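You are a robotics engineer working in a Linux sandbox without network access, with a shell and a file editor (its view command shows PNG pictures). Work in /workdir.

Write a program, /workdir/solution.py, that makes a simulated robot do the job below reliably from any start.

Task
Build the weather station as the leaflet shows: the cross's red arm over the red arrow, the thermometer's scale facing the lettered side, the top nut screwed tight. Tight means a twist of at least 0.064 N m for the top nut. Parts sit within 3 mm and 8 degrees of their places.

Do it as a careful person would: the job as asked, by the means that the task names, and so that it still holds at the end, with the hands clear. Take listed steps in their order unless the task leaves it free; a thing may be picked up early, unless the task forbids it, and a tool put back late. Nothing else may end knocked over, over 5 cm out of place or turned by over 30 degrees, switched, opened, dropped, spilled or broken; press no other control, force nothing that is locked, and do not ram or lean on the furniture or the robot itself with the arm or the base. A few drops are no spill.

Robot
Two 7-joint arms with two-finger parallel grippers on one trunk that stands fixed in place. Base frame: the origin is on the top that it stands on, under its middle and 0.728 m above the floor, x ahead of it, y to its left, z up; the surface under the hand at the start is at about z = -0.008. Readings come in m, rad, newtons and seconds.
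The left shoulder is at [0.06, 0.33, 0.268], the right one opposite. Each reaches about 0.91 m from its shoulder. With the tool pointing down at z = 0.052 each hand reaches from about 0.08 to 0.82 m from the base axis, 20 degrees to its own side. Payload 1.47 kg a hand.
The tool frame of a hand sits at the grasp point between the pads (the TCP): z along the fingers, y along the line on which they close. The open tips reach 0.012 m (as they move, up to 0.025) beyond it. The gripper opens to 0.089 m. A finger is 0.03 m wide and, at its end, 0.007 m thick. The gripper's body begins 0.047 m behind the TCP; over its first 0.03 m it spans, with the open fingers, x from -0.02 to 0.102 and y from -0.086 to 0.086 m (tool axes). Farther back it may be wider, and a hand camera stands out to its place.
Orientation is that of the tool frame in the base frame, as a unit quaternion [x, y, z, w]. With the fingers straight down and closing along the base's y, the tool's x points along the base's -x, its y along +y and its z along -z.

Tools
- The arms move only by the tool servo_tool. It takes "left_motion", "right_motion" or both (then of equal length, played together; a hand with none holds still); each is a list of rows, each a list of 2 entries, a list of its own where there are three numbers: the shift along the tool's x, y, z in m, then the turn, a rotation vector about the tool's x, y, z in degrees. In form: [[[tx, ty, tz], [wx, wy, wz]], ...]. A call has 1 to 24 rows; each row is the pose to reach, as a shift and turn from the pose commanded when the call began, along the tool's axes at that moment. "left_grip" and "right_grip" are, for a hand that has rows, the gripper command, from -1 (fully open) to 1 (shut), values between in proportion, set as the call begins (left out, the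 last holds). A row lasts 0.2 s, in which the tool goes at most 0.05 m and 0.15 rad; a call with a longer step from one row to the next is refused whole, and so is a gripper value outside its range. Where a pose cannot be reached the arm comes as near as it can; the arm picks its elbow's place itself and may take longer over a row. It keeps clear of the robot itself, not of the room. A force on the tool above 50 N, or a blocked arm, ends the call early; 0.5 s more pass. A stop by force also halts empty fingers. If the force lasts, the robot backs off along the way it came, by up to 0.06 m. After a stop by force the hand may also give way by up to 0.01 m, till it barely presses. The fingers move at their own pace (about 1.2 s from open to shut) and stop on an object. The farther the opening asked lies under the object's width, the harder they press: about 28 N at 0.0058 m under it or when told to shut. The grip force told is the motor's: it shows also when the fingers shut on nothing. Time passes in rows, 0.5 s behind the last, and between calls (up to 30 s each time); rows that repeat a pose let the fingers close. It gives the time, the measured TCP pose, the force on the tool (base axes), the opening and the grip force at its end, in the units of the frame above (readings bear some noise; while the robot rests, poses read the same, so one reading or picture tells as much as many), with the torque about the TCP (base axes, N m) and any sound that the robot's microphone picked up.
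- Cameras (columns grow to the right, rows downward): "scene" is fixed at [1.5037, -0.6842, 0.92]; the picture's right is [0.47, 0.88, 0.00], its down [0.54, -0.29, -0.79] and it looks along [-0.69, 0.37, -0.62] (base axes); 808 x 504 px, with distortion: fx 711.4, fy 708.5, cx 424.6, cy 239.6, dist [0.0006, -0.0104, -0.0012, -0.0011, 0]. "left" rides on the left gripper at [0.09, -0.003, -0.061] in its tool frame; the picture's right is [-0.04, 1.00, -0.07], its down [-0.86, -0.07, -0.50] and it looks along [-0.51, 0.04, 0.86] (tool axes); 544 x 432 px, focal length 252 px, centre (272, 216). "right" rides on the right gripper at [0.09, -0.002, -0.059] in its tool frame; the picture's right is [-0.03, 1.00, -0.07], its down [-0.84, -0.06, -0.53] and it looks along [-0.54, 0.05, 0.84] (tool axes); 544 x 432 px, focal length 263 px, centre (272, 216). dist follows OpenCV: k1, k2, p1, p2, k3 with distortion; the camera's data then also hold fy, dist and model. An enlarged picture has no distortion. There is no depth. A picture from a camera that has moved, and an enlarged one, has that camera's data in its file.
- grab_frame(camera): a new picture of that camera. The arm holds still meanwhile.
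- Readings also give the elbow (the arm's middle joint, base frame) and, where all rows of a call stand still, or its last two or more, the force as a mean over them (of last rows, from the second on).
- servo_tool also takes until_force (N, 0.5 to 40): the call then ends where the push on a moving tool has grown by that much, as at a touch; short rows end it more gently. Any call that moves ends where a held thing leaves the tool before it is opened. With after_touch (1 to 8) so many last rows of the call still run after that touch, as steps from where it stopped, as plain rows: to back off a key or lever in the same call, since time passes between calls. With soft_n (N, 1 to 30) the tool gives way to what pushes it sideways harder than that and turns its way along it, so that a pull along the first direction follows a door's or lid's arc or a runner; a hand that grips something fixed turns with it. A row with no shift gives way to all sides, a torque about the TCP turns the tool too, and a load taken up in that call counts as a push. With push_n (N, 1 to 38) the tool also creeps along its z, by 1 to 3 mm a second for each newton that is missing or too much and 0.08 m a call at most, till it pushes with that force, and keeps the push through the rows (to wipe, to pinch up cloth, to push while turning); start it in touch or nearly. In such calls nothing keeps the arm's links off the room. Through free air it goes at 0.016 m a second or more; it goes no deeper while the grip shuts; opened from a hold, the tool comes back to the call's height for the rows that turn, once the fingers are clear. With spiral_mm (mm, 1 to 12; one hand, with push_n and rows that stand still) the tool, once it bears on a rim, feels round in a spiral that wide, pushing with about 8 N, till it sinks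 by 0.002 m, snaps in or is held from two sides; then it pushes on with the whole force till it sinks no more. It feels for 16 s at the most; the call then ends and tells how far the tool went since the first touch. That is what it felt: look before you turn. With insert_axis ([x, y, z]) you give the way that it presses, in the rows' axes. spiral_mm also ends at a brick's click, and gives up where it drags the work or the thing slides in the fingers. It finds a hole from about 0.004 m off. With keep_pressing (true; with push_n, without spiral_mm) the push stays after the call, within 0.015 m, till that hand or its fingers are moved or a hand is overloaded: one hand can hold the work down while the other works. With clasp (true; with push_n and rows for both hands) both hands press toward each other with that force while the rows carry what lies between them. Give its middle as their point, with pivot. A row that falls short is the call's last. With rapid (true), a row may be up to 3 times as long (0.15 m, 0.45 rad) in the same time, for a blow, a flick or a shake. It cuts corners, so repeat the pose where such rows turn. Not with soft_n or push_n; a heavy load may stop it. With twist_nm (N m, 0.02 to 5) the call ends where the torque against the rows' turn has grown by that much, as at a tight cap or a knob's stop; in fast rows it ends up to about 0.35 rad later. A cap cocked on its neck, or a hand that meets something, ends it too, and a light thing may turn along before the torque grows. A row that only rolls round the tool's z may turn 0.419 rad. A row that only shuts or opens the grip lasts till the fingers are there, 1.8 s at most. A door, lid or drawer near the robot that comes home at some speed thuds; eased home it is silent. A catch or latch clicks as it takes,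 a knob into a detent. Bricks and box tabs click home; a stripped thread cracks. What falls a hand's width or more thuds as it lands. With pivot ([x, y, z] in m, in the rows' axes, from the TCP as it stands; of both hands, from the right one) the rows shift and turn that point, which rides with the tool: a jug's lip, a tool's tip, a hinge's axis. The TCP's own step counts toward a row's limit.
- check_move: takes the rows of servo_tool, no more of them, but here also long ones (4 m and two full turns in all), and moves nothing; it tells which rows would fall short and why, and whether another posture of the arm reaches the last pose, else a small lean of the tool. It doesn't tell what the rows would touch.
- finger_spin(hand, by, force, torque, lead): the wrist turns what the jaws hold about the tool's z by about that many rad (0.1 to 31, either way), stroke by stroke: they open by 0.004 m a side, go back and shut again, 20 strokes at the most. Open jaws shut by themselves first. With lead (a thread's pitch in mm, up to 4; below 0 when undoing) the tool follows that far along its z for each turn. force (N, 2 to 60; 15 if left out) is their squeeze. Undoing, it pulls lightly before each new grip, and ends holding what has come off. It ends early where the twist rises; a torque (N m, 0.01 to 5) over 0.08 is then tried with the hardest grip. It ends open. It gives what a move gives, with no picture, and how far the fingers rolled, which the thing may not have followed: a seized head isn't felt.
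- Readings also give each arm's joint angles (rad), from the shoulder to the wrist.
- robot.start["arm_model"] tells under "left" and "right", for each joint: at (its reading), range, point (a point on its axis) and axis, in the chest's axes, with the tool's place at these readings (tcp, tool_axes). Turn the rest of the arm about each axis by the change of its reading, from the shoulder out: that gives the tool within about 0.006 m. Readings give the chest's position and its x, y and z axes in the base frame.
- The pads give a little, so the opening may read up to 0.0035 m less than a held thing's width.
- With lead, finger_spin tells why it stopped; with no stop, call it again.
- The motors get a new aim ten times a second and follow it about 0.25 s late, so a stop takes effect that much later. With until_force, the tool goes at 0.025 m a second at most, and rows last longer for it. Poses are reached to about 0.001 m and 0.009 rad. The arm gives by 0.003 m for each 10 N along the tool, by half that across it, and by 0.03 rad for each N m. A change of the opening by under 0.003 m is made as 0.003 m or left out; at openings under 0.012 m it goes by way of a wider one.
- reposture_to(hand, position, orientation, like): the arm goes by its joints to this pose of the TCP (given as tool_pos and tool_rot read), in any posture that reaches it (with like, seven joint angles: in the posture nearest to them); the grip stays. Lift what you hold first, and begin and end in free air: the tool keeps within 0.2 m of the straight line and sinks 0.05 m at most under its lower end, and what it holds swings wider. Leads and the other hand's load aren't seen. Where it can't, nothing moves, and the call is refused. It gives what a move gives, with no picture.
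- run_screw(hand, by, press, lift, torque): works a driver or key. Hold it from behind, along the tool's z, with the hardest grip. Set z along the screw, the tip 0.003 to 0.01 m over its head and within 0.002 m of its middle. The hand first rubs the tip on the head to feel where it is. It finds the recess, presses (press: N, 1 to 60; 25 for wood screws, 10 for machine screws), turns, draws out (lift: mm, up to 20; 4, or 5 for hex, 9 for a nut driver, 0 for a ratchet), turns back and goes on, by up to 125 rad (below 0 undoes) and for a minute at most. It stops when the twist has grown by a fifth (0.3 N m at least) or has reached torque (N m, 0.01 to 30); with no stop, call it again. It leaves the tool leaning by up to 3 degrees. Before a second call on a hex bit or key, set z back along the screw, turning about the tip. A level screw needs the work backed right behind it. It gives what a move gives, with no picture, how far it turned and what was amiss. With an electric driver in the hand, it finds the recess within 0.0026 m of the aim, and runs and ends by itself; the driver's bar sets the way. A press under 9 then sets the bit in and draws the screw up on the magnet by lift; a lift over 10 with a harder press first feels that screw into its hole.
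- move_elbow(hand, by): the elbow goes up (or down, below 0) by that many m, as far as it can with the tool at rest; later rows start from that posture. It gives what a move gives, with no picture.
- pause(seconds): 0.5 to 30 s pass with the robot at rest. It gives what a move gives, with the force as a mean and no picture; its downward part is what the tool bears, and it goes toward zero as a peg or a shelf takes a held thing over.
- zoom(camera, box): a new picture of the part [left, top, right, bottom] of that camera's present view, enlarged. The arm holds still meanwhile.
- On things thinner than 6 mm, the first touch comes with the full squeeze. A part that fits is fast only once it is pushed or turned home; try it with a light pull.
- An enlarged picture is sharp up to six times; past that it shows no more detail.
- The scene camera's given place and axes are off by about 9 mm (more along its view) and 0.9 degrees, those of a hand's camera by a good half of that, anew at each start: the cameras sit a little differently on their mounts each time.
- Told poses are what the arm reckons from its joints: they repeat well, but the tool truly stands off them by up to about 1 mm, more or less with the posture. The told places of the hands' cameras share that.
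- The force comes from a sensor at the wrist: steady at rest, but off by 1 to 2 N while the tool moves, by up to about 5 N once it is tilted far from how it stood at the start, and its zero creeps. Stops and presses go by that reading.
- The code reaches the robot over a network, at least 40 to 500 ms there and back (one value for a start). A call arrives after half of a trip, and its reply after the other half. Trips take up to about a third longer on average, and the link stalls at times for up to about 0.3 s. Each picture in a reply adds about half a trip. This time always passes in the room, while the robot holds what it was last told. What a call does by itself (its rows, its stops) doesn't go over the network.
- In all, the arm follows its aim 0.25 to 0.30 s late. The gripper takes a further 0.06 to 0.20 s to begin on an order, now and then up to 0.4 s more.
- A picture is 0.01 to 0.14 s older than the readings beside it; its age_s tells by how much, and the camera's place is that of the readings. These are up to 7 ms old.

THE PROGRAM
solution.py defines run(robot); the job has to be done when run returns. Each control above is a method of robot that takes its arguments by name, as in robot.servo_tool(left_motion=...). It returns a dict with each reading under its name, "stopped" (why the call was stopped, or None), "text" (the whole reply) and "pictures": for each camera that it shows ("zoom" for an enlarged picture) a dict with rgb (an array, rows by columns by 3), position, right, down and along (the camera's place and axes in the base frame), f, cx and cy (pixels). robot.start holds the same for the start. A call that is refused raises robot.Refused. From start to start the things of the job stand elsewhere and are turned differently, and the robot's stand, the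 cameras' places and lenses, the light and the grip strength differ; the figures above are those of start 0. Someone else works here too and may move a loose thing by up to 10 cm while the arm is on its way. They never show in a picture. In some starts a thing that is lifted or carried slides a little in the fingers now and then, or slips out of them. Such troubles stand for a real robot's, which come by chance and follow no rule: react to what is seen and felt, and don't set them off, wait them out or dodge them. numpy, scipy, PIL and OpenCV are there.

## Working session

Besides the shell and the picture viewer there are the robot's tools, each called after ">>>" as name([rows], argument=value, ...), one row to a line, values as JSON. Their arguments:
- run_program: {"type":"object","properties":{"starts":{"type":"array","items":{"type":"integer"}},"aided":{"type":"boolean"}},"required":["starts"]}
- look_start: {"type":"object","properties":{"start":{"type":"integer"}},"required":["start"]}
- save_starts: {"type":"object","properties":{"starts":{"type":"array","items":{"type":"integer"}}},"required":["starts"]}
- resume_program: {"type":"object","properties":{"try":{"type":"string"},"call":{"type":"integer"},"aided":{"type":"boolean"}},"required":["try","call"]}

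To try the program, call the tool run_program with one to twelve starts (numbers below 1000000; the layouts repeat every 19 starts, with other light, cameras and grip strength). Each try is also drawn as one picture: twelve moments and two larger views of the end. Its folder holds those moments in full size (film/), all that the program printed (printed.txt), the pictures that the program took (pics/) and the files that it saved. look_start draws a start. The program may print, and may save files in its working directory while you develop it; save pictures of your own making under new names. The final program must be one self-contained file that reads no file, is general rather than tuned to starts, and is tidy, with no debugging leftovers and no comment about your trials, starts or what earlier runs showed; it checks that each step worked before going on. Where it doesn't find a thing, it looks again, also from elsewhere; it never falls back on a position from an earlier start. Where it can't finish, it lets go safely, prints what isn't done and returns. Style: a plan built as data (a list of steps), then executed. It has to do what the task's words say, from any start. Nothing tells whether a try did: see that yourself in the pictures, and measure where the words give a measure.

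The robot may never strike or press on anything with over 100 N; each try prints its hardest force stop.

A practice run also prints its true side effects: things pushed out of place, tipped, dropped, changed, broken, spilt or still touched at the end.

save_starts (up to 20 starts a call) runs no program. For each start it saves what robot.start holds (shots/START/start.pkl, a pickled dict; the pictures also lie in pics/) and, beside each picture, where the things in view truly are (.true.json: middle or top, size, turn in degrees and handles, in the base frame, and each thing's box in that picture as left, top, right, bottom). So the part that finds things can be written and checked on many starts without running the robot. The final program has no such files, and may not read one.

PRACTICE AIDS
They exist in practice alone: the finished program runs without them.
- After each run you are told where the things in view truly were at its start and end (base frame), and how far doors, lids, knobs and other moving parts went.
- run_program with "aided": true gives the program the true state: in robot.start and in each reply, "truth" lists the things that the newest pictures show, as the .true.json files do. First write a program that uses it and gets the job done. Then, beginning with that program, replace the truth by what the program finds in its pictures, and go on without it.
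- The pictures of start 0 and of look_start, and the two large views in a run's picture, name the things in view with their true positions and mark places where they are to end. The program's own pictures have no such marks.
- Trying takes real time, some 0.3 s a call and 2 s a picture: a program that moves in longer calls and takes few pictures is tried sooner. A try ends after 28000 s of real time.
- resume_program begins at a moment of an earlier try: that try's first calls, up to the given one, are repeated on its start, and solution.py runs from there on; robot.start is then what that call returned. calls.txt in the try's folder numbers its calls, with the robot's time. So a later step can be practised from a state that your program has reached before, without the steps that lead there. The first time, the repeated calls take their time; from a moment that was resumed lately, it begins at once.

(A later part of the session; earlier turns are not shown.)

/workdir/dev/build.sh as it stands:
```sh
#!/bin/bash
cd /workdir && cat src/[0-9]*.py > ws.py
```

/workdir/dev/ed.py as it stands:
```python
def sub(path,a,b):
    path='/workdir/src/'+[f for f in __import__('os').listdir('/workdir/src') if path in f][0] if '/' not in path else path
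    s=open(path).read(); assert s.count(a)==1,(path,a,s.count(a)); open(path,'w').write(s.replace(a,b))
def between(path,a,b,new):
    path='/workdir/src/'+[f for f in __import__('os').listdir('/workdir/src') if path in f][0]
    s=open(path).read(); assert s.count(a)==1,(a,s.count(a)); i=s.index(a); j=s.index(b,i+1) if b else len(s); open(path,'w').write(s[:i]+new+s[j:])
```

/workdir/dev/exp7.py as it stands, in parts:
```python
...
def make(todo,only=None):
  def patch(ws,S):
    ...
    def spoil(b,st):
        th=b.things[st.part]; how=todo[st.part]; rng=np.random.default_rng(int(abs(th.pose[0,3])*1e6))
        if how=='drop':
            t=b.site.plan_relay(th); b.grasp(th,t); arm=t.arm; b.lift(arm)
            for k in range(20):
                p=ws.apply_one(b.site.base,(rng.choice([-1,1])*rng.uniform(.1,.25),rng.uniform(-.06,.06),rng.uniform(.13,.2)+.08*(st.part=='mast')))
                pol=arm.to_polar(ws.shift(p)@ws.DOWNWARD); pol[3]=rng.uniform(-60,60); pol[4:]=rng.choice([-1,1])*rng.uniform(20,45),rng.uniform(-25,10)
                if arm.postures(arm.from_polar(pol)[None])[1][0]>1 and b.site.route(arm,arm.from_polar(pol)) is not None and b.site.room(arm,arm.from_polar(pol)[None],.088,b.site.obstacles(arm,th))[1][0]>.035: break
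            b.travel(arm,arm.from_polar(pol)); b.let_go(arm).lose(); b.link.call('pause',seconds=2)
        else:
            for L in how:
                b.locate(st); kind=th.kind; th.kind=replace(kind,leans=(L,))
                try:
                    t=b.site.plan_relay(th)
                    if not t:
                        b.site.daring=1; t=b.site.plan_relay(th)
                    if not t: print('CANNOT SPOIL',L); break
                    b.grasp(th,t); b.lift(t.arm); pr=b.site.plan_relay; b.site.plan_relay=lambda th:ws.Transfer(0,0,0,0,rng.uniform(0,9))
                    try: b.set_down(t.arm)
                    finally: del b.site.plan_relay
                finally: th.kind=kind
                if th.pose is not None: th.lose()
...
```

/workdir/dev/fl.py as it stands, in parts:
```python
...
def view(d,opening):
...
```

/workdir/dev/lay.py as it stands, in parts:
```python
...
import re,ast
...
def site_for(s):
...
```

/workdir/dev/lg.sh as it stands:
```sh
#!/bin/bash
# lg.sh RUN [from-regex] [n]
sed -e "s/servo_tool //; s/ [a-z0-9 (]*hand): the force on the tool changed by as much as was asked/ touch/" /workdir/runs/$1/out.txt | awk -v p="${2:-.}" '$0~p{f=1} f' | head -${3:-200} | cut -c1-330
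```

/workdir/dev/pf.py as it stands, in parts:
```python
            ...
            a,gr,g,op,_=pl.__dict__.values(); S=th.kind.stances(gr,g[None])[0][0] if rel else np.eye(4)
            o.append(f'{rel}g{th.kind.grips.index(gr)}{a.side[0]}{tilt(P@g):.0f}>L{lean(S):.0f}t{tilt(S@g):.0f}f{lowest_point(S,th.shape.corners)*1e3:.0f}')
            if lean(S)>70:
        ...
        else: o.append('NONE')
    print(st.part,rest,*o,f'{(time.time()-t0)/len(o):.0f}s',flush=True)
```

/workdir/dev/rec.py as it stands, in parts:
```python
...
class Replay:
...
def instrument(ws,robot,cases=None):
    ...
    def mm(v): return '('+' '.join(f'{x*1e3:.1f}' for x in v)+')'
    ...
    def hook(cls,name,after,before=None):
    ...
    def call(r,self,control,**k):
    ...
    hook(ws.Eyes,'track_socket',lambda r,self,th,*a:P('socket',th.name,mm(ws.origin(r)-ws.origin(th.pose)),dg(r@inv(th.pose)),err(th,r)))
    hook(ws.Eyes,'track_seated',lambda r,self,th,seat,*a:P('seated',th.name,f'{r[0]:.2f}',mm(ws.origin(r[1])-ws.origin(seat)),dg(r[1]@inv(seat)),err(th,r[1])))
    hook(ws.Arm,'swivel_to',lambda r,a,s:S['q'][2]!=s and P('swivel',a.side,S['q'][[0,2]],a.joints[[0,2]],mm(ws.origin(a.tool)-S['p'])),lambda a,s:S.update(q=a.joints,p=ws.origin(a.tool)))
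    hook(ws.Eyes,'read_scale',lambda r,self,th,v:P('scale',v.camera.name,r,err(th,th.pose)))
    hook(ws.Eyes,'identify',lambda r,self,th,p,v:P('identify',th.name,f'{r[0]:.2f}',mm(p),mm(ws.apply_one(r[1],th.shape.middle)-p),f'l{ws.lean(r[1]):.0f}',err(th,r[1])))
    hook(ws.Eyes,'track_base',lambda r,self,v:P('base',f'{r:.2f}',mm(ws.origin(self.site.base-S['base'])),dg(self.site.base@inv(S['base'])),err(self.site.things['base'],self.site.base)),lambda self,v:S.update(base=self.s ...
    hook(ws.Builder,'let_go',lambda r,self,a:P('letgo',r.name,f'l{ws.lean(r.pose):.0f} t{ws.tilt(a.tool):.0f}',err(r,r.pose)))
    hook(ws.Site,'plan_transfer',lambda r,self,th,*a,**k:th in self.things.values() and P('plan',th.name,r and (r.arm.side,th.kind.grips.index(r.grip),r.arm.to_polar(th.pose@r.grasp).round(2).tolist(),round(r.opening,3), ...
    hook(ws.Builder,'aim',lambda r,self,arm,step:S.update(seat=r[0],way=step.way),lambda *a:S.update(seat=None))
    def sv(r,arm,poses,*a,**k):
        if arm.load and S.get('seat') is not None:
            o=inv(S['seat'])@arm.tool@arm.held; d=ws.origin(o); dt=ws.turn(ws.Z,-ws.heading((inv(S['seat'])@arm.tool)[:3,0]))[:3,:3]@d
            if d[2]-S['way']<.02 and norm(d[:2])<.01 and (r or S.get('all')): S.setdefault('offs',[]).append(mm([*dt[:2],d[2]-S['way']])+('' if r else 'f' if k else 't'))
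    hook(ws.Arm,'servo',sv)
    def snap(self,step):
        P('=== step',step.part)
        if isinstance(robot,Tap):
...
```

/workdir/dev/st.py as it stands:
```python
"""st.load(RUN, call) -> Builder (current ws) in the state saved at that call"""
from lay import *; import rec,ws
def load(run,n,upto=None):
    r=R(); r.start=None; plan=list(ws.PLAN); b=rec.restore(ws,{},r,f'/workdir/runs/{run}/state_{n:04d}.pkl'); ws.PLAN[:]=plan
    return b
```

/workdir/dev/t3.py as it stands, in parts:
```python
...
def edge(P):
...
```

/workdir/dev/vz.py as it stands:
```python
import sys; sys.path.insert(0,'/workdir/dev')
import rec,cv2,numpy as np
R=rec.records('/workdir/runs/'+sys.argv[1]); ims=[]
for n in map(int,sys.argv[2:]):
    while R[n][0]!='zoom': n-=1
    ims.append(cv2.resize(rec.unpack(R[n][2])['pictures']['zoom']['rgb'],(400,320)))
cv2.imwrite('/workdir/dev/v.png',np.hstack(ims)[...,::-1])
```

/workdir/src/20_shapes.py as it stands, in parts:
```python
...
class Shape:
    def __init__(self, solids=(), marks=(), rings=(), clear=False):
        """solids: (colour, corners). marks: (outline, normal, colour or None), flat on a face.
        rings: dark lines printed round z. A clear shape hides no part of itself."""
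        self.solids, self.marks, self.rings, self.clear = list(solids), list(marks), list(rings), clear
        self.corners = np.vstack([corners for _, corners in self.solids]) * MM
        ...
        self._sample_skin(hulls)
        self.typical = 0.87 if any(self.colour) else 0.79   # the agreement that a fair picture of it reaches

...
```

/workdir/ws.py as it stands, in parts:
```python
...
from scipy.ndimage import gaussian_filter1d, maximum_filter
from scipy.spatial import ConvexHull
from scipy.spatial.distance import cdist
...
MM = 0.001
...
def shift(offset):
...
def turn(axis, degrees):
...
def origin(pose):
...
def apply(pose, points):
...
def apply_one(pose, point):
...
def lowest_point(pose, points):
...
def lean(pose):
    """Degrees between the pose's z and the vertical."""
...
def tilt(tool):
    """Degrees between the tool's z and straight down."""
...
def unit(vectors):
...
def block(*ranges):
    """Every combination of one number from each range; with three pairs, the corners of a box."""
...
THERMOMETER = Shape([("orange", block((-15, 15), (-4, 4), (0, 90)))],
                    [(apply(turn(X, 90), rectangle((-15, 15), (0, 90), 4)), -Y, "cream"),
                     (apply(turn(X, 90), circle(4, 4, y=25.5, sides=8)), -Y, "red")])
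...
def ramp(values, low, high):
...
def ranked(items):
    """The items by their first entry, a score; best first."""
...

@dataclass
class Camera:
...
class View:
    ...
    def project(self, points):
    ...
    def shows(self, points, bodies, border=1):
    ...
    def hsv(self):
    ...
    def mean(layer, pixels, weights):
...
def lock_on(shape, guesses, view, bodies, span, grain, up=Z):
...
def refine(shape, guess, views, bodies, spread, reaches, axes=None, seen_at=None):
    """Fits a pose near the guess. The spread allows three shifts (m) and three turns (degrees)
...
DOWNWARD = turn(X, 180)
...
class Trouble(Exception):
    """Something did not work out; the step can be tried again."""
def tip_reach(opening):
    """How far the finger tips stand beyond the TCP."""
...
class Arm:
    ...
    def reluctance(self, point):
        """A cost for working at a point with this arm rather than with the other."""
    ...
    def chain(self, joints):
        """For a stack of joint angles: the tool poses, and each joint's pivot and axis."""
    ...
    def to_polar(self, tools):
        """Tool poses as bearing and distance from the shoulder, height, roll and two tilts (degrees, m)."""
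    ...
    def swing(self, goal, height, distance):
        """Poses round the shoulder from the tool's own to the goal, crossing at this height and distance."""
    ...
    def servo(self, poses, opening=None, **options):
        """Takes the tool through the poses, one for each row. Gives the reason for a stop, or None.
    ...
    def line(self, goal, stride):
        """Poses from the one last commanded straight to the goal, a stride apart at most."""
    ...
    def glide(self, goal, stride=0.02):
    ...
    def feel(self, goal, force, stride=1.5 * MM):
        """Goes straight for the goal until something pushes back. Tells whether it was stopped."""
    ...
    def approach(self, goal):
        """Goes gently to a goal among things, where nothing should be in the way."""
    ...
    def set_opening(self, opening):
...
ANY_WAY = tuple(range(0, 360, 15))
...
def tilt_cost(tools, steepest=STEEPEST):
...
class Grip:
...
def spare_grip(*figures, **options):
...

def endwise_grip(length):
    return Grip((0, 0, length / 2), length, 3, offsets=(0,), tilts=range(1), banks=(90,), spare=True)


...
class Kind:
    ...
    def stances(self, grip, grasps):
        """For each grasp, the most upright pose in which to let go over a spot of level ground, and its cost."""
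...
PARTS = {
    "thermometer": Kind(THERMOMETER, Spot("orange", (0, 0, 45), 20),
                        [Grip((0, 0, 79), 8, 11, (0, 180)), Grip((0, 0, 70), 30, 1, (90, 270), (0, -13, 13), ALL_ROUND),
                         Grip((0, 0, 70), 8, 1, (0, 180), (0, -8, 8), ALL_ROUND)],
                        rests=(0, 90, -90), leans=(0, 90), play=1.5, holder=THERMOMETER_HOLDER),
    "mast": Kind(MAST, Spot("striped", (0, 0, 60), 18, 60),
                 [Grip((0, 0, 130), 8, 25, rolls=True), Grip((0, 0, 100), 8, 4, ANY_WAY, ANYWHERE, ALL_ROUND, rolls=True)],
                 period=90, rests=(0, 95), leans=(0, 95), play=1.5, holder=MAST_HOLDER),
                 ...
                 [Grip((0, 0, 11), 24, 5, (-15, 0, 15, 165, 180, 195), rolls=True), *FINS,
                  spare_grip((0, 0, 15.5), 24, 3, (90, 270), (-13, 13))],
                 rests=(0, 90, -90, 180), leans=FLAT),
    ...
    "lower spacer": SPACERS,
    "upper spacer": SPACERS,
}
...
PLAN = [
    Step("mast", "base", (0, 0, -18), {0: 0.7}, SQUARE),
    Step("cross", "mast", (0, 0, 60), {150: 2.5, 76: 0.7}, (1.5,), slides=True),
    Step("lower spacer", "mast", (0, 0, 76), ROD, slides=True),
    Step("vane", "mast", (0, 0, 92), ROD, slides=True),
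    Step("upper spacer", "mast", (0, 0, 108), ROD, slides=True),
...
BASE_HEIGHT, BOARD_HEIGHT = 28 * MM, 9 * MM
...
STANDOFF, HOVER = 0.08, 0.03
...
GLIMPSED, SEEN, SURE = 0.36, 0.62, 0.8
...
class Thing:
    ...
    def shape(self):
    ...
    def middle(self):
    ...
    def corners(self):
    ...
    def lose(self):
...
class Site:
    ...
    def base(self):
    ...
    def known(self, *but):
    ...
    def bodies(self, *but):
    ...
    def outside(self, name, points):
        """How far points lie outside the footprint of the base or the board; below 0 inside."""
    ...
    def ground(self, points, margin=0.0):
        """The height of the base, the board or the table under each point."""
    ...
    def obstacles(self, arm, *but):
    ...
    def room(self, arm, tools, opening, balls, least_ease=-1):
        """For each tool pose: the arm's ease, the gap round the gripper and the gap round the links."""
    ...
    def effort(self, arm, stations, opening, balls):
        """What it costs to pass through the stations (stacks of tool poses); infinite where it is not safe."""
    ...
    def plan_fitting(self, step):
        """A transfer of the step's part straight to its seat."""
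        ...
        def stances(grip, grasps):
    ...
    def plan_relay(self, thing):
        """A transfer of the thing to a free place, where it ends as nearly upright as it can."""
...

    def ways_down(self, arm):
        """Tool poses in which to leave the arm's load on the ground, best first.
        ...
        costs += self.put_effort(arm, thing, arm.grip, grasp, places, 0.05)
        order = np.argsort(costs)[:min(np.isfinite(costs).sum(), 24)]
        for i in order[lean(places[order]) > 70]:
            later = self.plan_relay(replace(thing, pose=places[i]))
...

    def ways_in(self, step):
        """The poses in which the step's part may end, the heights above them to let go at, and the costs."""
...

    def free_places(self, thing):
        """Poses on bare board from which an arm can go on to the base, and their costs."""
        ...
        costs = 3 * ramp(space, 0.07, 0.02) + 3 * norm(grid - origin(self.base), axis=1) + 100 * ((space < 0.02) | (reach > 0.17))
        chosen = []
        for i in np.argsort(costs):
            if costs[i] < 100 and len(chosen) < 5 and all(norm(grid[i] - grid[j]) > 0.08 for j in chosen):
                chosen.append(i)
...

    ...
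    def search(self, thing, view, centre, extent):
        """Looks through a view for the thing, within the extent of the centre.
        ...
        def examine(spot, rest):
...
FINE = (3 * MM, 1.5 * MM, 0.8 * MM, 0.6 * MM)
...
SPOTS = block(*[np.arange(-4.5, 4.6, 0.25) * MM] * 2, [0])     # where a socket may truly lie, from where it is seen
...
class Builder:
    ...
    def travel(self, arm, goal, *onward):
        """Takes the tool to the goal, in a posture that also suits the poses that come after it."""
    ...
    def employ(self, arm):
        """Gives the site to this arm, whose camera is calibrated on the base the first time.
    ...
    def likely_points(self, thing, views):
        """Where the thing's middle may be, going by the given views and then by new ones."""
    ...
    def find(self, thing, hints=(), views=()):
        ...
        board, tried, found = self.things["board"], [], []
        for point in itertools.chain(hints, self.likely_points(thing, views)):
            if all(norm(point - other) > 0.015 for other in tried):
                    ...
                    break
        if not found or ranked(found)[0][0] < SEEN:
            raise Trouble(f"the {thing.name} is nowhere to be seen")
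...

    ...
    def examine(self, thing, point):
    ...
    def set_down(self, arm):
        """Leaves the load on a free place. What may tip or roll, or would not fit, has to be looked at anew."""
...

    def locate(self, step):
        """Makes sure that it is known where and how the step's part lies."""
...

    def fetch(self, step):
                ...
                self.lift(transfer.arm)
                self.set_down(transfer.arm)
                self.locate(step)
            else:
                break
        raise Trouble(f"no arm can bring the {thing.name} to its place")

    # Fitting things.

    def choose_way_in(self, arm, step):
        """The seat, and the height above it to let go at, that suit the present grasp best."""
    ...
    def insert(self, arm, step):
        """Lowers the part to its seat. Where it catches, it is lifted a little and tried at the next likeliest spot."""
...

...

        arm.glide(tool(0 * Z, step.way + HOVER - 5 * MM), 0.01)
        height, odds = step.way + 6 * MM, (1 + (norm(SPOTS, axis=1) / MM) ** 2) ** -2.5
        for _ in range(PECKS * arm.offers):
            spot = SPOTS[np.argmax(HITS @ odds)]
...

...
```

View /workdir/dev/v.png

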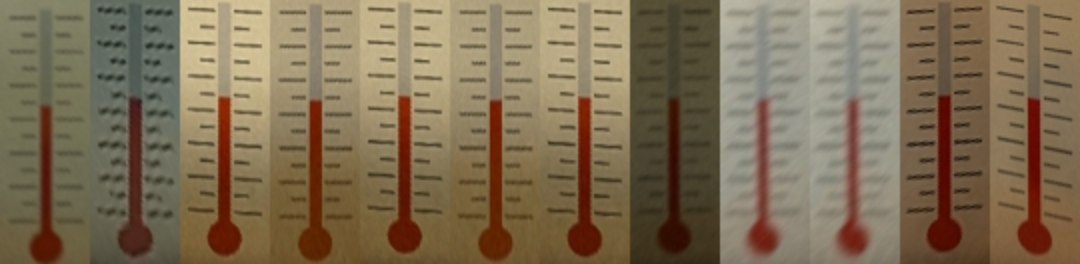

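```bash
cd /workdir && cat > /tmp/e.py <<'E'
import sys; sys.path.insert(0,'/workdir/dev')
from ed import *
between('70_','        pose = thermometer.pose\n','        side = "scale" if','''        pose, bodies = thermometer.pose, self.site.bodies(thermometer)
        score, locked = lock_on(THERMOMETER, pose @ turn(Z, (0, 180)), view, bodies, 0.008, 0.7 * MM)
        seen_at = shift(origin(locked - pose)) @ pose
        facing = unit(apply_one(inv(pose), origin(view.eye)) - THERMOMETER.middle)[1]
        face = block(range(-10, 11), [4 * np.sign(facing)], range(21, 76)) * MM
        face = face[view.shows(apply(seen_at, face), bodies)]
        if score < SEEN or abs(facing) < 0.25 or len(face) < 600:
            return None
        u, v = np.round(view.project(apply(seen_at, face))).astype(int).T
        tinted = view.hsv[v, u, 1] > 0.56
        if 0.33 < tinted.mean() < 0.67:
            return None
''')
between('70_','        bodies, pose = self.site.bodies(thing, arm.load), thing.pose','    def read_scale','''        return refine(thing.shape, thing.pose, views, self.site.bodies(thing, arm.load), spread, (5 * MM, *FINE), thing.pose)

''')
E
python /tmp/e.py; bash dev/build.sh; cat > dev/m1.py <<'E'
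from st import *
import ws
b=load('025_start208',280); s=b.site; arm=b.arms[1]; step=[p for p in PLAN if p.part=='funnel'][0]
seat,lift=b.choose_way_in(arm,step); goal=shift((step.way+HOVER)*Z)@seat@inv(arm.held)@shift(.02*Y)
print(arm.to_polar(arm.tool).round(2),arm.to_polar(goal).round(2),arm.joints)
for h in(.15,.25,.35):
  for d in(1,.58,.45):
    p=arm.swing(goal,h,d); e,hg,lg=s.room(arm,p,arm.opening,s.obstacles(arm,arm.load)); print(h,d,len(p),e.min().round(1),e.argmin(),(hg.min()*1e3).round(),(lg.min()*1e3).round(),lg.argmin(),(lg[[0,-1]]*1e3).round())
E
dev/py m1.py;  bash dev/lg.sh 025_start213 'identify tube' 12 | cut -c1-150
```

```text
[ 67.18   0.72   0.2  104.67 -14.42 -14.14] [21.85  0.52  0.15 98.23 39.31  5.58] [ 1.358  0.745 -0.182  1.141 -0.168  1.037 -1.691]
0.15 1 18 2.9 17 -3.0 42.0 0 [42. 85.]
0.15 0.58 20 2.9 19 -4.0 52.0 0 [52. 85.]
0.15 0.45 24 2.7 21 -13.0 52.0 0 [52. 85.]
0.25 1 23 2.4 1 14.0 28.0 0 [28. 85.]
0.25 0.58 23 2.9 22 13.0 52.0 0 [52. 85.]
0.25 0.45 25 2.9 24 -2.0 52.0 0 [52. 85.]
0.35 1 30 -1.0 4 -18.0 16.0 3 [28. 85.]
0.35 0.58 28 2.9 27 14.0 50.0 0 [50. 85.]
0.35 0.45 29 2.9 28 14.0 52.0 0 [52. 85.]
[  31 t74 c17] identify tube 0.77 (67.3 233.5 33.7) (6.3 3.6 0.2) l0 ERR(-0.4 -0.8 2.0) yaw-0 tilt0/0
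Trouble: there is no clear way for the left arm
[  32 t80 c22] search tube scene ['0.79 (67.3 233.5 -3.8) l0']
[  40 t105 c26] identify tube 0.76 (67.3 233.5 33.7) (6.6 3.7 0.4) l0 ERR(-0.1 -0.7 2.1) yaw-0 tilt0/0
[  42 t114 c26] swivel left [ 0.716 -0.611] [ 0.466 -0.529] (-0.3 0.0 0.0)
[  51 t114 c30] search tube scene ['0.79 (67.3 233.5 -3.8) l0']
[  56 t126 c34] search tube left []
[  62 t138 c38] search tube left ['0.39 (736.3 47.0 16.2) l90', '0.39 (565.6 -205.6 25.2) l90', '0.38 (594.1 -303.4 25.2) l90']
[  64 t149 c38] swivel left [ 0.555 -0.567] [ 0.51 -0.55] (0.3 -0.1 -0.3)
[  73 t170 c38] calib right (1.5 3.7 -6.6) (-0.1 0.1 0.6) [79. 87. 81.] (434.5 -19.8 31.0) ERR(-0.5 0.2 -0.0) yaw-1 tilt0/0
[  74 t171 c38] swivel right [0.738 0.304] [0.977 0.073] (0.1 0.0 -0.1)
[  80 t187 c38] swivel right [ 0.215 -0.248] [ 0.525 -0.548] (-0.1 0.2 -0.2)
```

```bash
cd /workdir && cat > dev/pe2.py <<'E'
from pe import *
import collections
N=collections.Counter(min(len(r[4]),6) for r in rows); print(sorted(N.items()))
for r in rows:
    if len(r[4])>=5: print(r[0],r[1],r[2][:5],r[3],'n',len(r[4]),r[4][-1],'h0',r[4][0][2],r[4][-2][2])
E
dev/py pe2.py '01[89]_*' '02[05]_*'
```

```text
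[(1, 143), (2, 30), (3, 21), (4, 7), (5, 3), (6, 33)]
0 r upper [-0.8  0.1  0. ] n 5 [ -0.5   0.3 -41.1] h0 -8.0 -8.0
4 r vane [-1.5  0.3  0.8] n 6 [ -1.4   0.8 -59.3] h0 -0.9 -10.1
9 r vane [-1.2  0.1  0.4] n 12 [ -0.7   0.8 -58.8] h0 -9.5 -9.4
14 r therm [-2.5  0.   0. ] n 14 [-0.1 -0.  -2.2] h0 -2.0 -2.0
14 r therm [-0.1  0.1  0. ] n 14 [ 1.2 -0.1 -0.2] h0 -2.1 -1.9
14 r therm [-0.1 -0.  -0. ] n 6 [ -0.9  -0.2 -18.4] h0 -2.4 -0.5
4 l tube [-0.2  0.   0.1] n 9 [  1.1  -0.5 -16.7] h0 1.0 1.1
100 l rotor [-0.3  0.4 -0. ] n 10 [  0.5  -0.1 -25.6] h0 -8.3 -8.3
102 l funne [-0.9 -0.7 -0. ] n 14 [ 0.5 -1.3 -0.7] h0 -0.8 -0.7
102 l funne [-0.2 -0.  -0. ] n 14 [ 2.  -0.6 -0.9] h0 -0.9 -1.0
102 l funne [-0.2 -0.1 -0. ] n 14 [ 1.6  0.4 -1.1] h0 -1.0 -0.9
102 l funne [-0.2 -0.  -0. ] n 14 [-1.   1.3 -1.3] h0 -1.0 -1.1
102 l funne [-0.3 -0.  -0. ] n 14 [ 0.3 -0.8 -1.2] h0 -1.2 -1.1
102 l funne [-0.1  0.1 -0. ] n 14 [ 1.1 -0.8 -1.5] h0 -1.1 -1.1
102 l funne [-0.2 -0.1 -0. ] n 14 [ 0.5 -0.7 -1.4] h0 -1.4 -1.3
102 l funne [-0.3  0.  -0. ] n 14 [ 0.1  0.1 -1.3] h0 -1.2 -1.4
102 l funne [-0.1 -0.  -0. ] n 14 [-0.2  1.2 -1.6] h0 -1.6 -1.5
103 l rotor [ 0.5 -0.2 -0. ] n 12 [  1.9   0.5 -24.7] h0 1.7 -7.6
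110 l lower [-0.9 -1.  -0. ] n 14 [ 0.4 -0.4 -9.1] h0 -8.7 -9.0
110 l lower [-0.5  0.1  0. ] n 7 [ -0.5   0.3 -74. ] h0 -8.7 -8.7
110 l funne [-1.6 -0.8 -0. ] n 7 [ -0.6   0.6 -11.4] h0 -1.3 -1.5
112 r vane [-0.7 -0.7 -0. ] n 6 [  0.4  -0.3 -58.2] h0 -9.2 -9.1
113 l upper [-0.4 -0.5 -0. ] n 9 [  0.    1.1 -42.6] h0 -9.2 -9.3
98 l lower [-0.3  0.5 -0. ] n 11 [  1.2   0.  -73.4] h0 -8.3 -8.3
99 r vane [-0.2  0.3 -0. ] n 9 [  0.1  -1.  -58.3] h0 -9.2 -9.3
201 l funne [-1.6  1.2 -0. ] n 10 [ -2.   -1.2 -11.1] h0 -1.3 -1.2
209 l vane [-0.6 -0.3 -0. ] n 7 [ -0.7  -0.  -58.7] h0 -9.7 -9.5
209 r upper [-3.1 -0.7  0. ] n 14 [  0.7  -0.4 -10.7] h0 -1.8 -10.7
209 r upper [ 0.  -0.1 -0. ] n 28 [  1.8   2.3 -11. ] h0 -2.5 -11.2
209 r upper [-2.3  0.1  0. ] n 42 [-0.5  2.9 -5.9] h0 -3.4 -5.8
209 r upper [-1.9 -0.7  0. ] n 5 [ -0.5  -0.7 -42.5] h0 -9.2 -9.4
209 l rotor [-1.  -0.4  0. ] n 14 [ -0.3   2.5 -10.7] h0 3.1 -11.0
209 l rotor [1.7 0.2 0.5] n 18 [  2.2   2.5 -25.1] h0 1.4 1.3
209 r therm [-0.8 -0.6  0.3] n 5 [ -1.2   0.7 -18.1] h0 -0.1 -0.0
213 r rotor [-1.4 -0.2 -0. ] n 14 [ 0.9  0.9 -8.3] h0 0.5 -8.4
218 r vane [-2.  -0.5  0.8] n 8 [ -2.    1.2 -59.1] h0 -0.9 -9.9
```

```bash
cd /workdir && cat > /tmp/e.py <<'E'
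import sys; sys.path.insert(0,'/workdir/dev')
from ed import *
sub('20_','else 0.79 ','else 0.77 ')
between('80_','        for point in itertools.chain(hints, self.likely','        if not found or','''        for count, point in enumerate(itertools.chain(hints, self.likely_points(thing, views)), 1):
            if all(norm(point - other) > 0.015 for other in tried):
                tried.append(point)
                score, pose = self.examine(thing, point)
                found.append((score, inv(board.pose) @ pose))
            if ranked(found)[0][0] > thing.shape.typical - 0.02 * min(count, len(found) + 2) or len(found) == 12:
                break
''')
sub('80_','''        height, odds = step.way + 6 * MM, (1 + (norm(SPOTS, axis=1) / MM) ** 2) ** -2.5
''','''        sight = unit(origin(inv(arm.held) @ arm.mount) * (1, 1, 0))     # along it, the camera judges least well
        odds = (1 + (norm(SPOTS - 0.35 * np.outer(SPOTS @ sight, sight), axis=1) / MM) ** 2) ** -2.5
        height = step.way + 6 * MM
''')
between('50_','def endwise_grip','@dataclass','''def endwise_grip(length, point=None):
    """The pads close along the thing's z."""
    return Grip(point or (0, 0, length / 2), length, 3, offsets=(0,), tilts=range(1), banks=(90,), spare=True)


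''')
sub('50_','''spare_grip((0, 0, 15.5), 24, 3, (90, 270), (-13, 13))],''','''spare_grip((0, 0, 15.5), 24, 3, (90, 270), (-13, 13)),
                  endwise_grip(16), *[endwise_grip(4.5, (x, 0, 7.7)) for x in (-27, 28)]],''')
sub('50_','Grip((0, 0, 100), 8, 4,','Grip((0, 0, 100), 8, 3,')
between('60_','    def free_places','        chosen = []','''    def elbow_room(self, thing, points):
        """For each point on the board, the level distance to the other things and to a little past the board's edge."""
        taken = np.vstack([apply(other.pose, other.shape.cloud) for other in self.known(thing, self.things["board"])])
        return np.minimum(KDTree(taken[:, :2]).query(points[..., :2])[0], 0.02 - self.outside("board", points))

    def free_places(self, thing):
        """Poses on bare board from which an arm can go on to the base, and their costs."""
        grid = apply(self.base, block(np.arange(-0.36, 0.37, 0.02), np.arange(-0.15, 0.12, 0.02), [-BASE_HEIGHT]))
        space = self.elbow_room(thing, grid)
        reach = np.min([np.maximum(abs(norm((grid - arm.shoulder)[:, :2], axis=1) - 0.48),
                                   norm((origin(self.base) - arm.shoulder)[:2]) - 0.52) for arm in self.arms], axis=0)
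        costs = 3 * ramp(space - thing.shape.radius, 0.07, -0.02) + 3 * norm(grid - origin(self.base), axis=1)
        costs[(space < 0.02 + norm(thing.shape.corners[:, :2], axis=1).max()) | (reach > 0.17)] = np.inf
''')
sub('60_','if costs[i] < 100 and len(chosen) < 5','if np.isfinite(costs[i]) and len(chosen) < 5')
sub('60_','''        order = np.argsort(costs)[:min(np.isfinite(costs).sum(), 24)]
''','''        costs += 100 * ramp(self.elbow_room(thing, apply(places, thing.shape.cloud)).min(1), 0.02, 0)
        order = np.argsort(costs)[:min(np.isfinite(costs).sum(), 36)]
''')
sub('00_','import ConvexHull','import ConvexHull, KDTree')
E
python /tmp/e.py; bash dev/build.sh; cat > dev/pf2.py <<'E'
"""planner on fallen parts that touch something; follows relays until the part can be fitted"""
from lay import *
rng=np.random.default_rng(int(sys.argv[3]) if len(sys.argv)>3 else 1)
for k,st in enumerate(PLAN):
  if not re.search(sys.argv[1],st.part) or st.part=='upper spacer': continue
  for rest in PARTS[st.part].rests[st.part=='mast':]:
    o=[]; t0=time.time()
    for rep in range(int(sys.argv[2])):
        b=site_for(int(rng.integers(19))); s=b.site
        for a in b.arms: a.board=1
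        for p in PLAN[:k]: t=b.things[p.part]; t.pose=s.ways_in(p)[0][0]; t.fitted=True
        th=b.things[st.part]; taken=KDTree(np.vstack([apply(t.pose,t.shape.cloud) for t in s.known(th,b.things['board'])]))
        gap=lambda P:taken.query(apply(P,th.shape.cloud))[0].min()
        while 1:
            P=s.base@shift((rng.normal()*.15,rng.normal()*.1,0))@turn(Z,rng.uniform(0,360))@turn(X,rest)@shift(-th.shape.middle)
            P=shift((s.ground(apply_one(P,th.shape.middle))-lowest_point(P,th.shape.corners))*Z)@P
            on=s.outside('base',apply_one(P,th.shape.middle))<0
            if gap(shift(.01*Z*on)@P)>.005: break
        if rep%2 and not on:
            d=unit((s.centre-origin(P))*(1,1,0))
            for _ in range(100):
                if gap(shift(.002*d)@P)<.004: break
                P=shift(.002*d)@P
        th.pose=P; txt=''
        for it in range(3):
            for s.daring in(0,.5,1):
                pl=s.plan_fitting(st); rel=not pl
                pl=pl or s.plan_relay(th)
                if pl: break
            if not pl: txt+='NONE'+str((apply_one(inv(s.base),th.middle)*1e3).round().astype(int)[:2]); pickle.dump({n:t.pose for n,t in b.things.items()},open(f'none_{st.part[:3]}{rest}_{rep}.pkl','wb')); break
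            a,gr,g,op,_=pl.__dict__.values(); txt+=f'g{th.kind.grips.index(gr)}'+'!'*int(2*s.daring)
            if not rel: break
            L=lean(th.kind.stances(gr,g[None])[0][0]); txt+=f'>{L:.0f}'
            if L<70 or len(sys.argv)<5: break
            a.load,a.grip,a.held=th,gr,inv(g); th.pose=shift(.3*Z)@P; th.pose=P=s.ways_down(a)[0]@a.held; a.load=None
        o.append(txt)
    print(st.part,rest,*o,f'{(time.time()-t0)/len(o):.0f}s',flush=True)
E
(dev/py pf2.py 'mast' 12 1 f > /tmp/a.txt 2>&1 & dev/py pf2.py 'vane|spacer|cross' 12 > /tmp/b.txt 2>&1; wait); cat /tmp/a.txt /tmp/b.txt
```

```text
mast 95 g1>95g1>0 g1>0 g1>0 g1>95g1 NONE[-407 -189] g1>0 g1 g1>0 g1>95g1>0 NONE[-142  -56] g1>0 g1>0 16s
cross 0 g0 g0 g0 g0! g0 g0 g0 g0 g0 NONE[ 48 -68] g0 g0 2s
cross 180 g4>180 g3>180 g1>65 g2>65 g4>65 g1>65 g3>180 g3>65 g3>180 g3!>180 g1>180 g3>180 1s
lower spacer 0 g0 g0 g0 g0 g0 g0 g0 NONE[ 29 -59] g0 NONE[-23 -58] g0 g0 7s
lower spacer 90 NONE[465 -70] g1>20 g1>20 NONE[ 50 -61] g1>20 NONE[-80  58] NONE[20 26] g1>20 NONE[ 21 -29] g1!>90 g1>20 g1>20 6s
vane 0 g0 g0 g0 g0 g0 g0 g0 g0 g0 g0 g0 g2>0 0s
vane 90 g5>50 g4>30 g4>30 g5>50 g4>30 g4>30 g4>30 NONE[140 -56] NONE[ 26 -19] g4>50 g4!!>50 NONE[-28  20] 1s
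vane -90 g4>30 g4>30 g4>30 NONE[ 77 -56] g4>30 g4!!>30 g4>30 NONE[-197  209] g4>30 g4>30 g4>30 g4>30 1s
vane 180 g1>180 g3>180 g1>180 g1>180 g3>180 g1>180 g3>65 g1>180 g2>180 g3>65 g3>65 NONE[15 62] 1s
```

```bash
cd /workdir && cat > /tmp/e.py <<'E'
import sys; sys.path.insert(0,'/workdir/dev')
from ed import *
sub('60_','''    def ways_down(self, arm):''','''    def plan_drag(self, arm, thing):
        """A tool pose in which the shut finger tips bear on the thing, and one to draw it free to; or None."""
        balls, skin = self.obstacles(arm, thing), apply(thing.pose, thing.shape.skin)
        walls = KDTree(balls[balls[:, 2] > skin[:, 2].min() + 3 * MM, :3])

        def crowding(pull):
            gaps = np.array([walls.query(skin + share * pull)[0].min() for share in (0.1, 0.25, 0.5, 0.75, 1)])
            return (ramp(gaps, 0.06, 0) ** 3).sum() + arm.reluctance(thing.middle + pull) ** 2 / 10

        tops = skin[thing.shape.normal @ thing.pose[2, :3] > 0.9]
        direction, pitch, bank = block(range(0, 360, 30), (0, -25, -50), (0, -25, 25, -50, 50)).T
        attitudes = turn(Z, direction) @ turn(Y, pitch) @ turn(X, bank) @ DOWNWARD
        bearing = np.sign(attitudes[:, 2, :3].round(2)) * (-14 * MM, -6 * MM, 0) + tip_reach(0) * Z
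        tools = (shift(tops[::len(tops) // 8 + 1, None]) @ attitudes @ shift(-bearing)).reshape(-1, 4, 4)
        costs = tilt_cost(tools) + 50 * norm(apply_one(tools, tip_reach(0) * Z) - thing.middle, axis=1)
        costs += self.effort(arm, [shift(6 * MM * Z) @ tools @ shift(-back * Z) for back in (0, 0.03, STANDOFF)],
                             0, self.obstacles(arm))
        tools = tools[np.argsort(costs)[:min(np.isfinite(costs).sum(), 60)]]
        for pull in sorted(apply_one(turn(Z, ANY_WAY), 0.06 * X), key=crowding)[:8]:
            clear = np.isfinite(self.effort(arm, [shift(share * pull) @ tools for share in (0.3, 0.6, 1)], 0, balls))
            if clear.any():
                return tools[clear][0], shift(pull) @ tools[clear][0]
        return None

    def ways_down(self, arm):''')
sub('80_','''    def locate(self, step):''','''    def drag(self, thing):
        """Draws a thing that the jaws cannot get round toward free space, under the shut finger tips."""
        for arm in sorted(self.arms, key=lambda arm: arm.reluctance(thing.middle)):
            self.employ(arm)
            if way := self.site.plan_drag(arm, thing):
                break
        else:
            raise Trouble(f"no arm can get at the {thing.name}")
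        start, end = way
        above = shift(6 * MM * Z) @ start
        arm.set_opening(0)
        self.travel(arm, above @ shift(-STANDOFF * Z), start, end)
        arm.approach(above)
        thing.lose()
        arm.feel(shift(-5 * MM * Z) @ start, 2, MM)
        arm.servo(arm.line(shift(origin(end - start)) @ arm.tool, 3 * MM), push_n=3)
        arm.glide(shift(0.01 * Z) @ arm.tool @ shift(-0.05 * Z), 0.01)

    def locate(self, step):''')
sub('80_','''                self.set_down(transfer.arm)
                self.locate(step)
            else:
                break
''','''                self.set_down(transfer.arm)
            elif self.site.daring:
                self.drag(thing)
            else:
                break
            self.locate(step)
''')
E
python /tmp/e.py; bash dev/build.sh; cat > dev/m1.py <<'E'
from lay import *
import glob
for f in sorted(glob.glob('none_*.pkl')):
    b=site_for(0); s=b.site
    for n,p in pickle.load(open(f,'rb')).items(): b.things[n].pose=p
    th=[t for n,t in b.things.items() if n[:3]==f[5:8]][0]; t0=time.time(); s.daring=.33
    for a in sorted(b.arms,key=lambda a:a.reluctance(th.middle)):
        if w:=s.plan_drag(a,th): break
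    print(f,(apply_one(inv(s.base),th.middle)*1e3).round(),th.middle.round(2),w and (a.side,round(tilt(w[0])),(s.base[:3,:3].T@origin(w[1]-w[0])*1e3).round()),f'{time.time()-t0:.1f}s')
E
dev/py m1.py
```

```text
none_cro0_9.pkl [ 48. -68. -29.] [ 0.58  0.04 -0.  ] ('left', 0, array([ -1., -60.,   0.])) 1.1s
none_low0_7.pkl [ 29. -59. -20.] [0.55 0.03 0.01] ('left', 0, array([  8., -59.,   0.])) 1.0s
none_low0_9.pkl [-23. -58. -20.] [ 0.55 -0.02  0.02] ('right', 0, array([-24., -55.,   0.])) 1.1s
none_low90_0.pkl [465. -70. -28.] [ 0.98 -0.11  0.  ] None 0.3s
none_low90_3.pkl [ 50. -61. -19.] [ 0.57 -0.16  0.01] ('right', 0, array([ -9., -59.,   0.])) 1.1s
none_low90_5.pkl [-80.  58. -19.] [ 0.42 -0.07  0.01] ('right', 0, array([-6., 60.,  0.])) 1.3s
none_low90_6.pkl [20. 26.  9.] [0.47 0.03 0.04] ('left', 25, array([38., 47.,  0.])) 1.0s
none_low90_8.pkl [ 21. -29.   9.] [ 0.6  -0.29  0.04] ('right', 25, array([ 54., -25.,   0.])) 1.1s
none_mas95_4.pkl [-407. -189.  -27.] [ 0.58 -0.56  0.  ] ('right', 0, array([ 2., 60.,  0.])) 0.9s
none_mas95_9.pkl [-142.  -56.  -18.] [ 0.65 -0.45  0.01] ('right', 0, array([ 21., -56.,   0.])) 0.7s
none_van-90_3.pkl [ 77. -56. -16.] [0.56 0.07 0.01] ('left', 0, array([-52., -29.,   0.])) 1.4s
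none_van-90_7.pkl [-197.  209.  -25.] [ 0.3  -0.18  0.01] ('right', 25, array([-21.,  56.,   0.])) 1.0s
none_van180_11.pkl [ 15.  62. -24.] [ 0.38 -0.06  0.01] ('right', 0, array([-23.,  55.,   0.])) 1.7s
none_van90_11.pkl [-28.  20.  12.] [ 0.56 -0.35  0.04] ('right', 0, array([-5., 60.,  0.])) 1.5s
none_van90_7.pkl [140. -56. -16.] [ 0.66 -0.14  0.01] ('right', 0, array([-24., -55.,   0.])) 1.3s
none_van90_8.pkl [ 26. -19.  12.] [ 0.54 -0.13  0.04] ('right', 0, array([ 22., -56.,   0.])) 1.5s
```

```bash
cd /workdir && cat > /tmp/e.py <<'E'
import sys; sys.path.insert(0,'/workdir/dev')
from ed import *
sub('80_','''            self.employ(arm)
            if way :=''','''            if way :=''')
sub('80_','start, end = way\n','start, end = self.employ(arm) @ way\n')
sub('/workdir/dev/rec.py',"    hook(ws.Builder,'aim',","""    hook(ws.Site,'plan_drag',lambda r,self,a,th:P('drag',th.name,a.side,mm(th.middle),r and (round(ws.tilt(r[0])),mm(ws.origin(r[1]-r[0])))))
    hook(ws.Builder,'aim',""")
sub('/workdir/dev/exp7.py',"if how=='drop':","if how in('drop','drag'):")
sub('/workdir/dev/exp7.py',"b.link.call('pause',seconds=2)\n","b.link.call('pause',seconds=2)\n            if how=='drag': b.locate(st); b.drag(th)\n")
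E
python /tmp/e.py; bash dev/build.sh; cat > solution.py <<'E'
import sys; sys.path.insert(0,'/workdir/dev')
import rec, exp7
def run(robot):
    B=['tube','funnel','thermometer']; A=['mast','cross','lower spacer','vane','upper spacer','rotor','nut']
    only=A if exp7.start()%2 else B
    rec.run(robot,patch=exp7.make({p:'drag' for p in only},only))
E
```

```text
(no output)
```

>>> run_program(starts=[5,2], aided=true)

```text
start 5: the program ran to its end; ended at 3546 s after 1366 calls; force stops 0; side effects: none; picture: runs/027_start5/film.png
truly, at the start (base frame, m): mast middle [0.371, -0.174, 0.079], turned 75.0 degrees; direction cross middle [0.313, -0.274, 0.008], turned -176.0 degrees; spacer middle [0.553, -0.207, 0.008], turned -16.0 degrees; wind vane middle [0.549, -0.294, 0.013], turned -102.0 degrees; spacer middle [0.645, 0.215, 0.008], turned 179.0 degrees; wind cup rotor middle [0.505, 0.276, 0.013], turned -146.0 degrees; rain tube middle [0.379, 0.197, 0.037], turned 44.0 degrees; rain funnel middle [0.394, 0.349, 0.015], turned 145.0 degrees; thermometer middle [0.425, 0.218, 0.049], turned -98.0 degrees; top nut middle [0.59, 0.159, 0.008], turned -124.0 degrees; weather station base middle [0.488, 0.012, 0.014], turned 82.0 degrees; leaflet middle [0.192, 0.115, 0.123], turned 81.0 degrees; grey work board middle [0.508, 0.009, 0.005], turned 82.0 degrees; orange t-shirt middle [0.359, 0.627, 0.001], its own corners (two of the hem, then the upper outer ends) [[0.346, 0.74, 0.004], [0.421, 0.728, -0.002], [0.428, 0.647, 0.0], [0.3, 0.665, 0.001]], the middle of its top edge [0.369, 0.738, 0.0], 28% lying open
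truly, at the end (base frame, m): mast middle [0.488, 0.012, 0.085], turned -97.0 degrees; direction cross middle [0.487, 0.012, 0.078], turned 83.0 degrees; spacer middle [0.64, 0.189, 0.008], turned -43.0 degrees; wind vane middle [0.506, -0.281, 0.011], turned -71.0 degrees; spacer middle [0.487, 0.012, 0.094], turned 151.0 degrees; wind cup rotor middle [0.505, 0.276, 0.013], turned -146.0 degrees; rain tube middle [0.379, 0.197, 0.037], turned 44.0 degrees; rain funnel middle [0.394, 0.349, 0.015], turned 145.0 degrees; thermometer middle [0.425, 0.218, 0.049], turned -98.0 degrees; top nut middle [0.59, 0.159, 0.008], turned -124.0 degrees
truly, parts that move: toy crane jib turns from 0 (shut) to 90 (open) degrees: 0 at the start, 0 to 0 on the way, 0 at the end
3 placed; 15 troubles; Not fitted: vane, upper spacer, rotor, nut.

start 2: the program ran to its end; ended at 976 s after 393 calls; force stops 0; side effects: none; picture: runs/027_start2/film.png
truly, at the start (base frame, m): mast middle [0.358, -0.297, 0.083], turned 160.0 degrees; direction cross middle [0.289, -0.435, 0.011], turned 100.0 degrees; spacer middle [0.531, -0.262, 0.011], turned -31.0 degrees; wind vane middle [0.488, -0.44, 0.016], turned 58.0 degrees; spacer middle [0.543, 0.25, 0.011], turned 99.0 degrees; wind cup rotor middle [0.721, 0.235, 0.017], turned 117.0 degrees; rain tube middle [0.535, 0.056, 0.041], turned 53.0 degrees; rain funnel middle [0.591, 0.316, 0.01], turned 123.0 degrees; thermometer middle [0.449, 0.087, 0.052], turned -103.0 degrees; top nut middle [0.475, 0.256, 0.011], turned -8.0 degrees; leaflet middle [0.207, -0.025, 0.127], turned 68.0 degrees; weather station base middle [0.492, -0.124, 0.017], turned 77.0 degrees; grey work board middle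 [0.511, -0.128, 0.009], turned 77.0 degrees; orange t-shirt middle [0.421, 0.501, 0.005], its own corners (two of the hem, then the upper outer ends) [[0.419, 0.614, 0.008], [0.492, 0.596, 0.002], [0.492, 0.515, 0.004], [0.366, 0.544, 0.005]], the middle of its top edge [0.442, 0.61, 0.004], 28% lying open
truly, at the end (base frame, m): mast middle [0.358, -0.297, 0.083], turned 160.0 degrees; direction cross middle [0.289, -0.435, 0.011], turned 100.0 degrees; spacer middle [0.531, -0.262, 0.011], turned -31.0 degrees; wind vane middle [0.488, -0.44, 0.016], turned 58.0 degrees; spacer middle [0.543, 0.25, 0.011], turned 99.0 degrees; wind cup rotor middle [0.721, 0.235, 0.017], turned 117.0 degrees; rain tube middle [0.468, -0.225, 0.051], turned 178.0 degrees; rain funnel middle [0.467, -0.225, 0.094], turned -62.0 degrees; thermometer middle [0.516, -0.021, 0.058], turned 77.0 degrees; top nut middle [0.475, 0.256, 0.011], turned -8.0 degrees; orange t-shirt middle [0.421, 0.501, 0.005], its own corners (two of the hem, then the upper outer ends) [[0.419, 0.614, 0.008], [0.492, 0.596, 0.002], [0.492, 0.515, 0.004], [0.366, 0.544, 0.005]], the middle of its top edge [0.442, 0.61, 0.004], 28% lying open
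3 placed; 3 troubles; The weather station is built.
```

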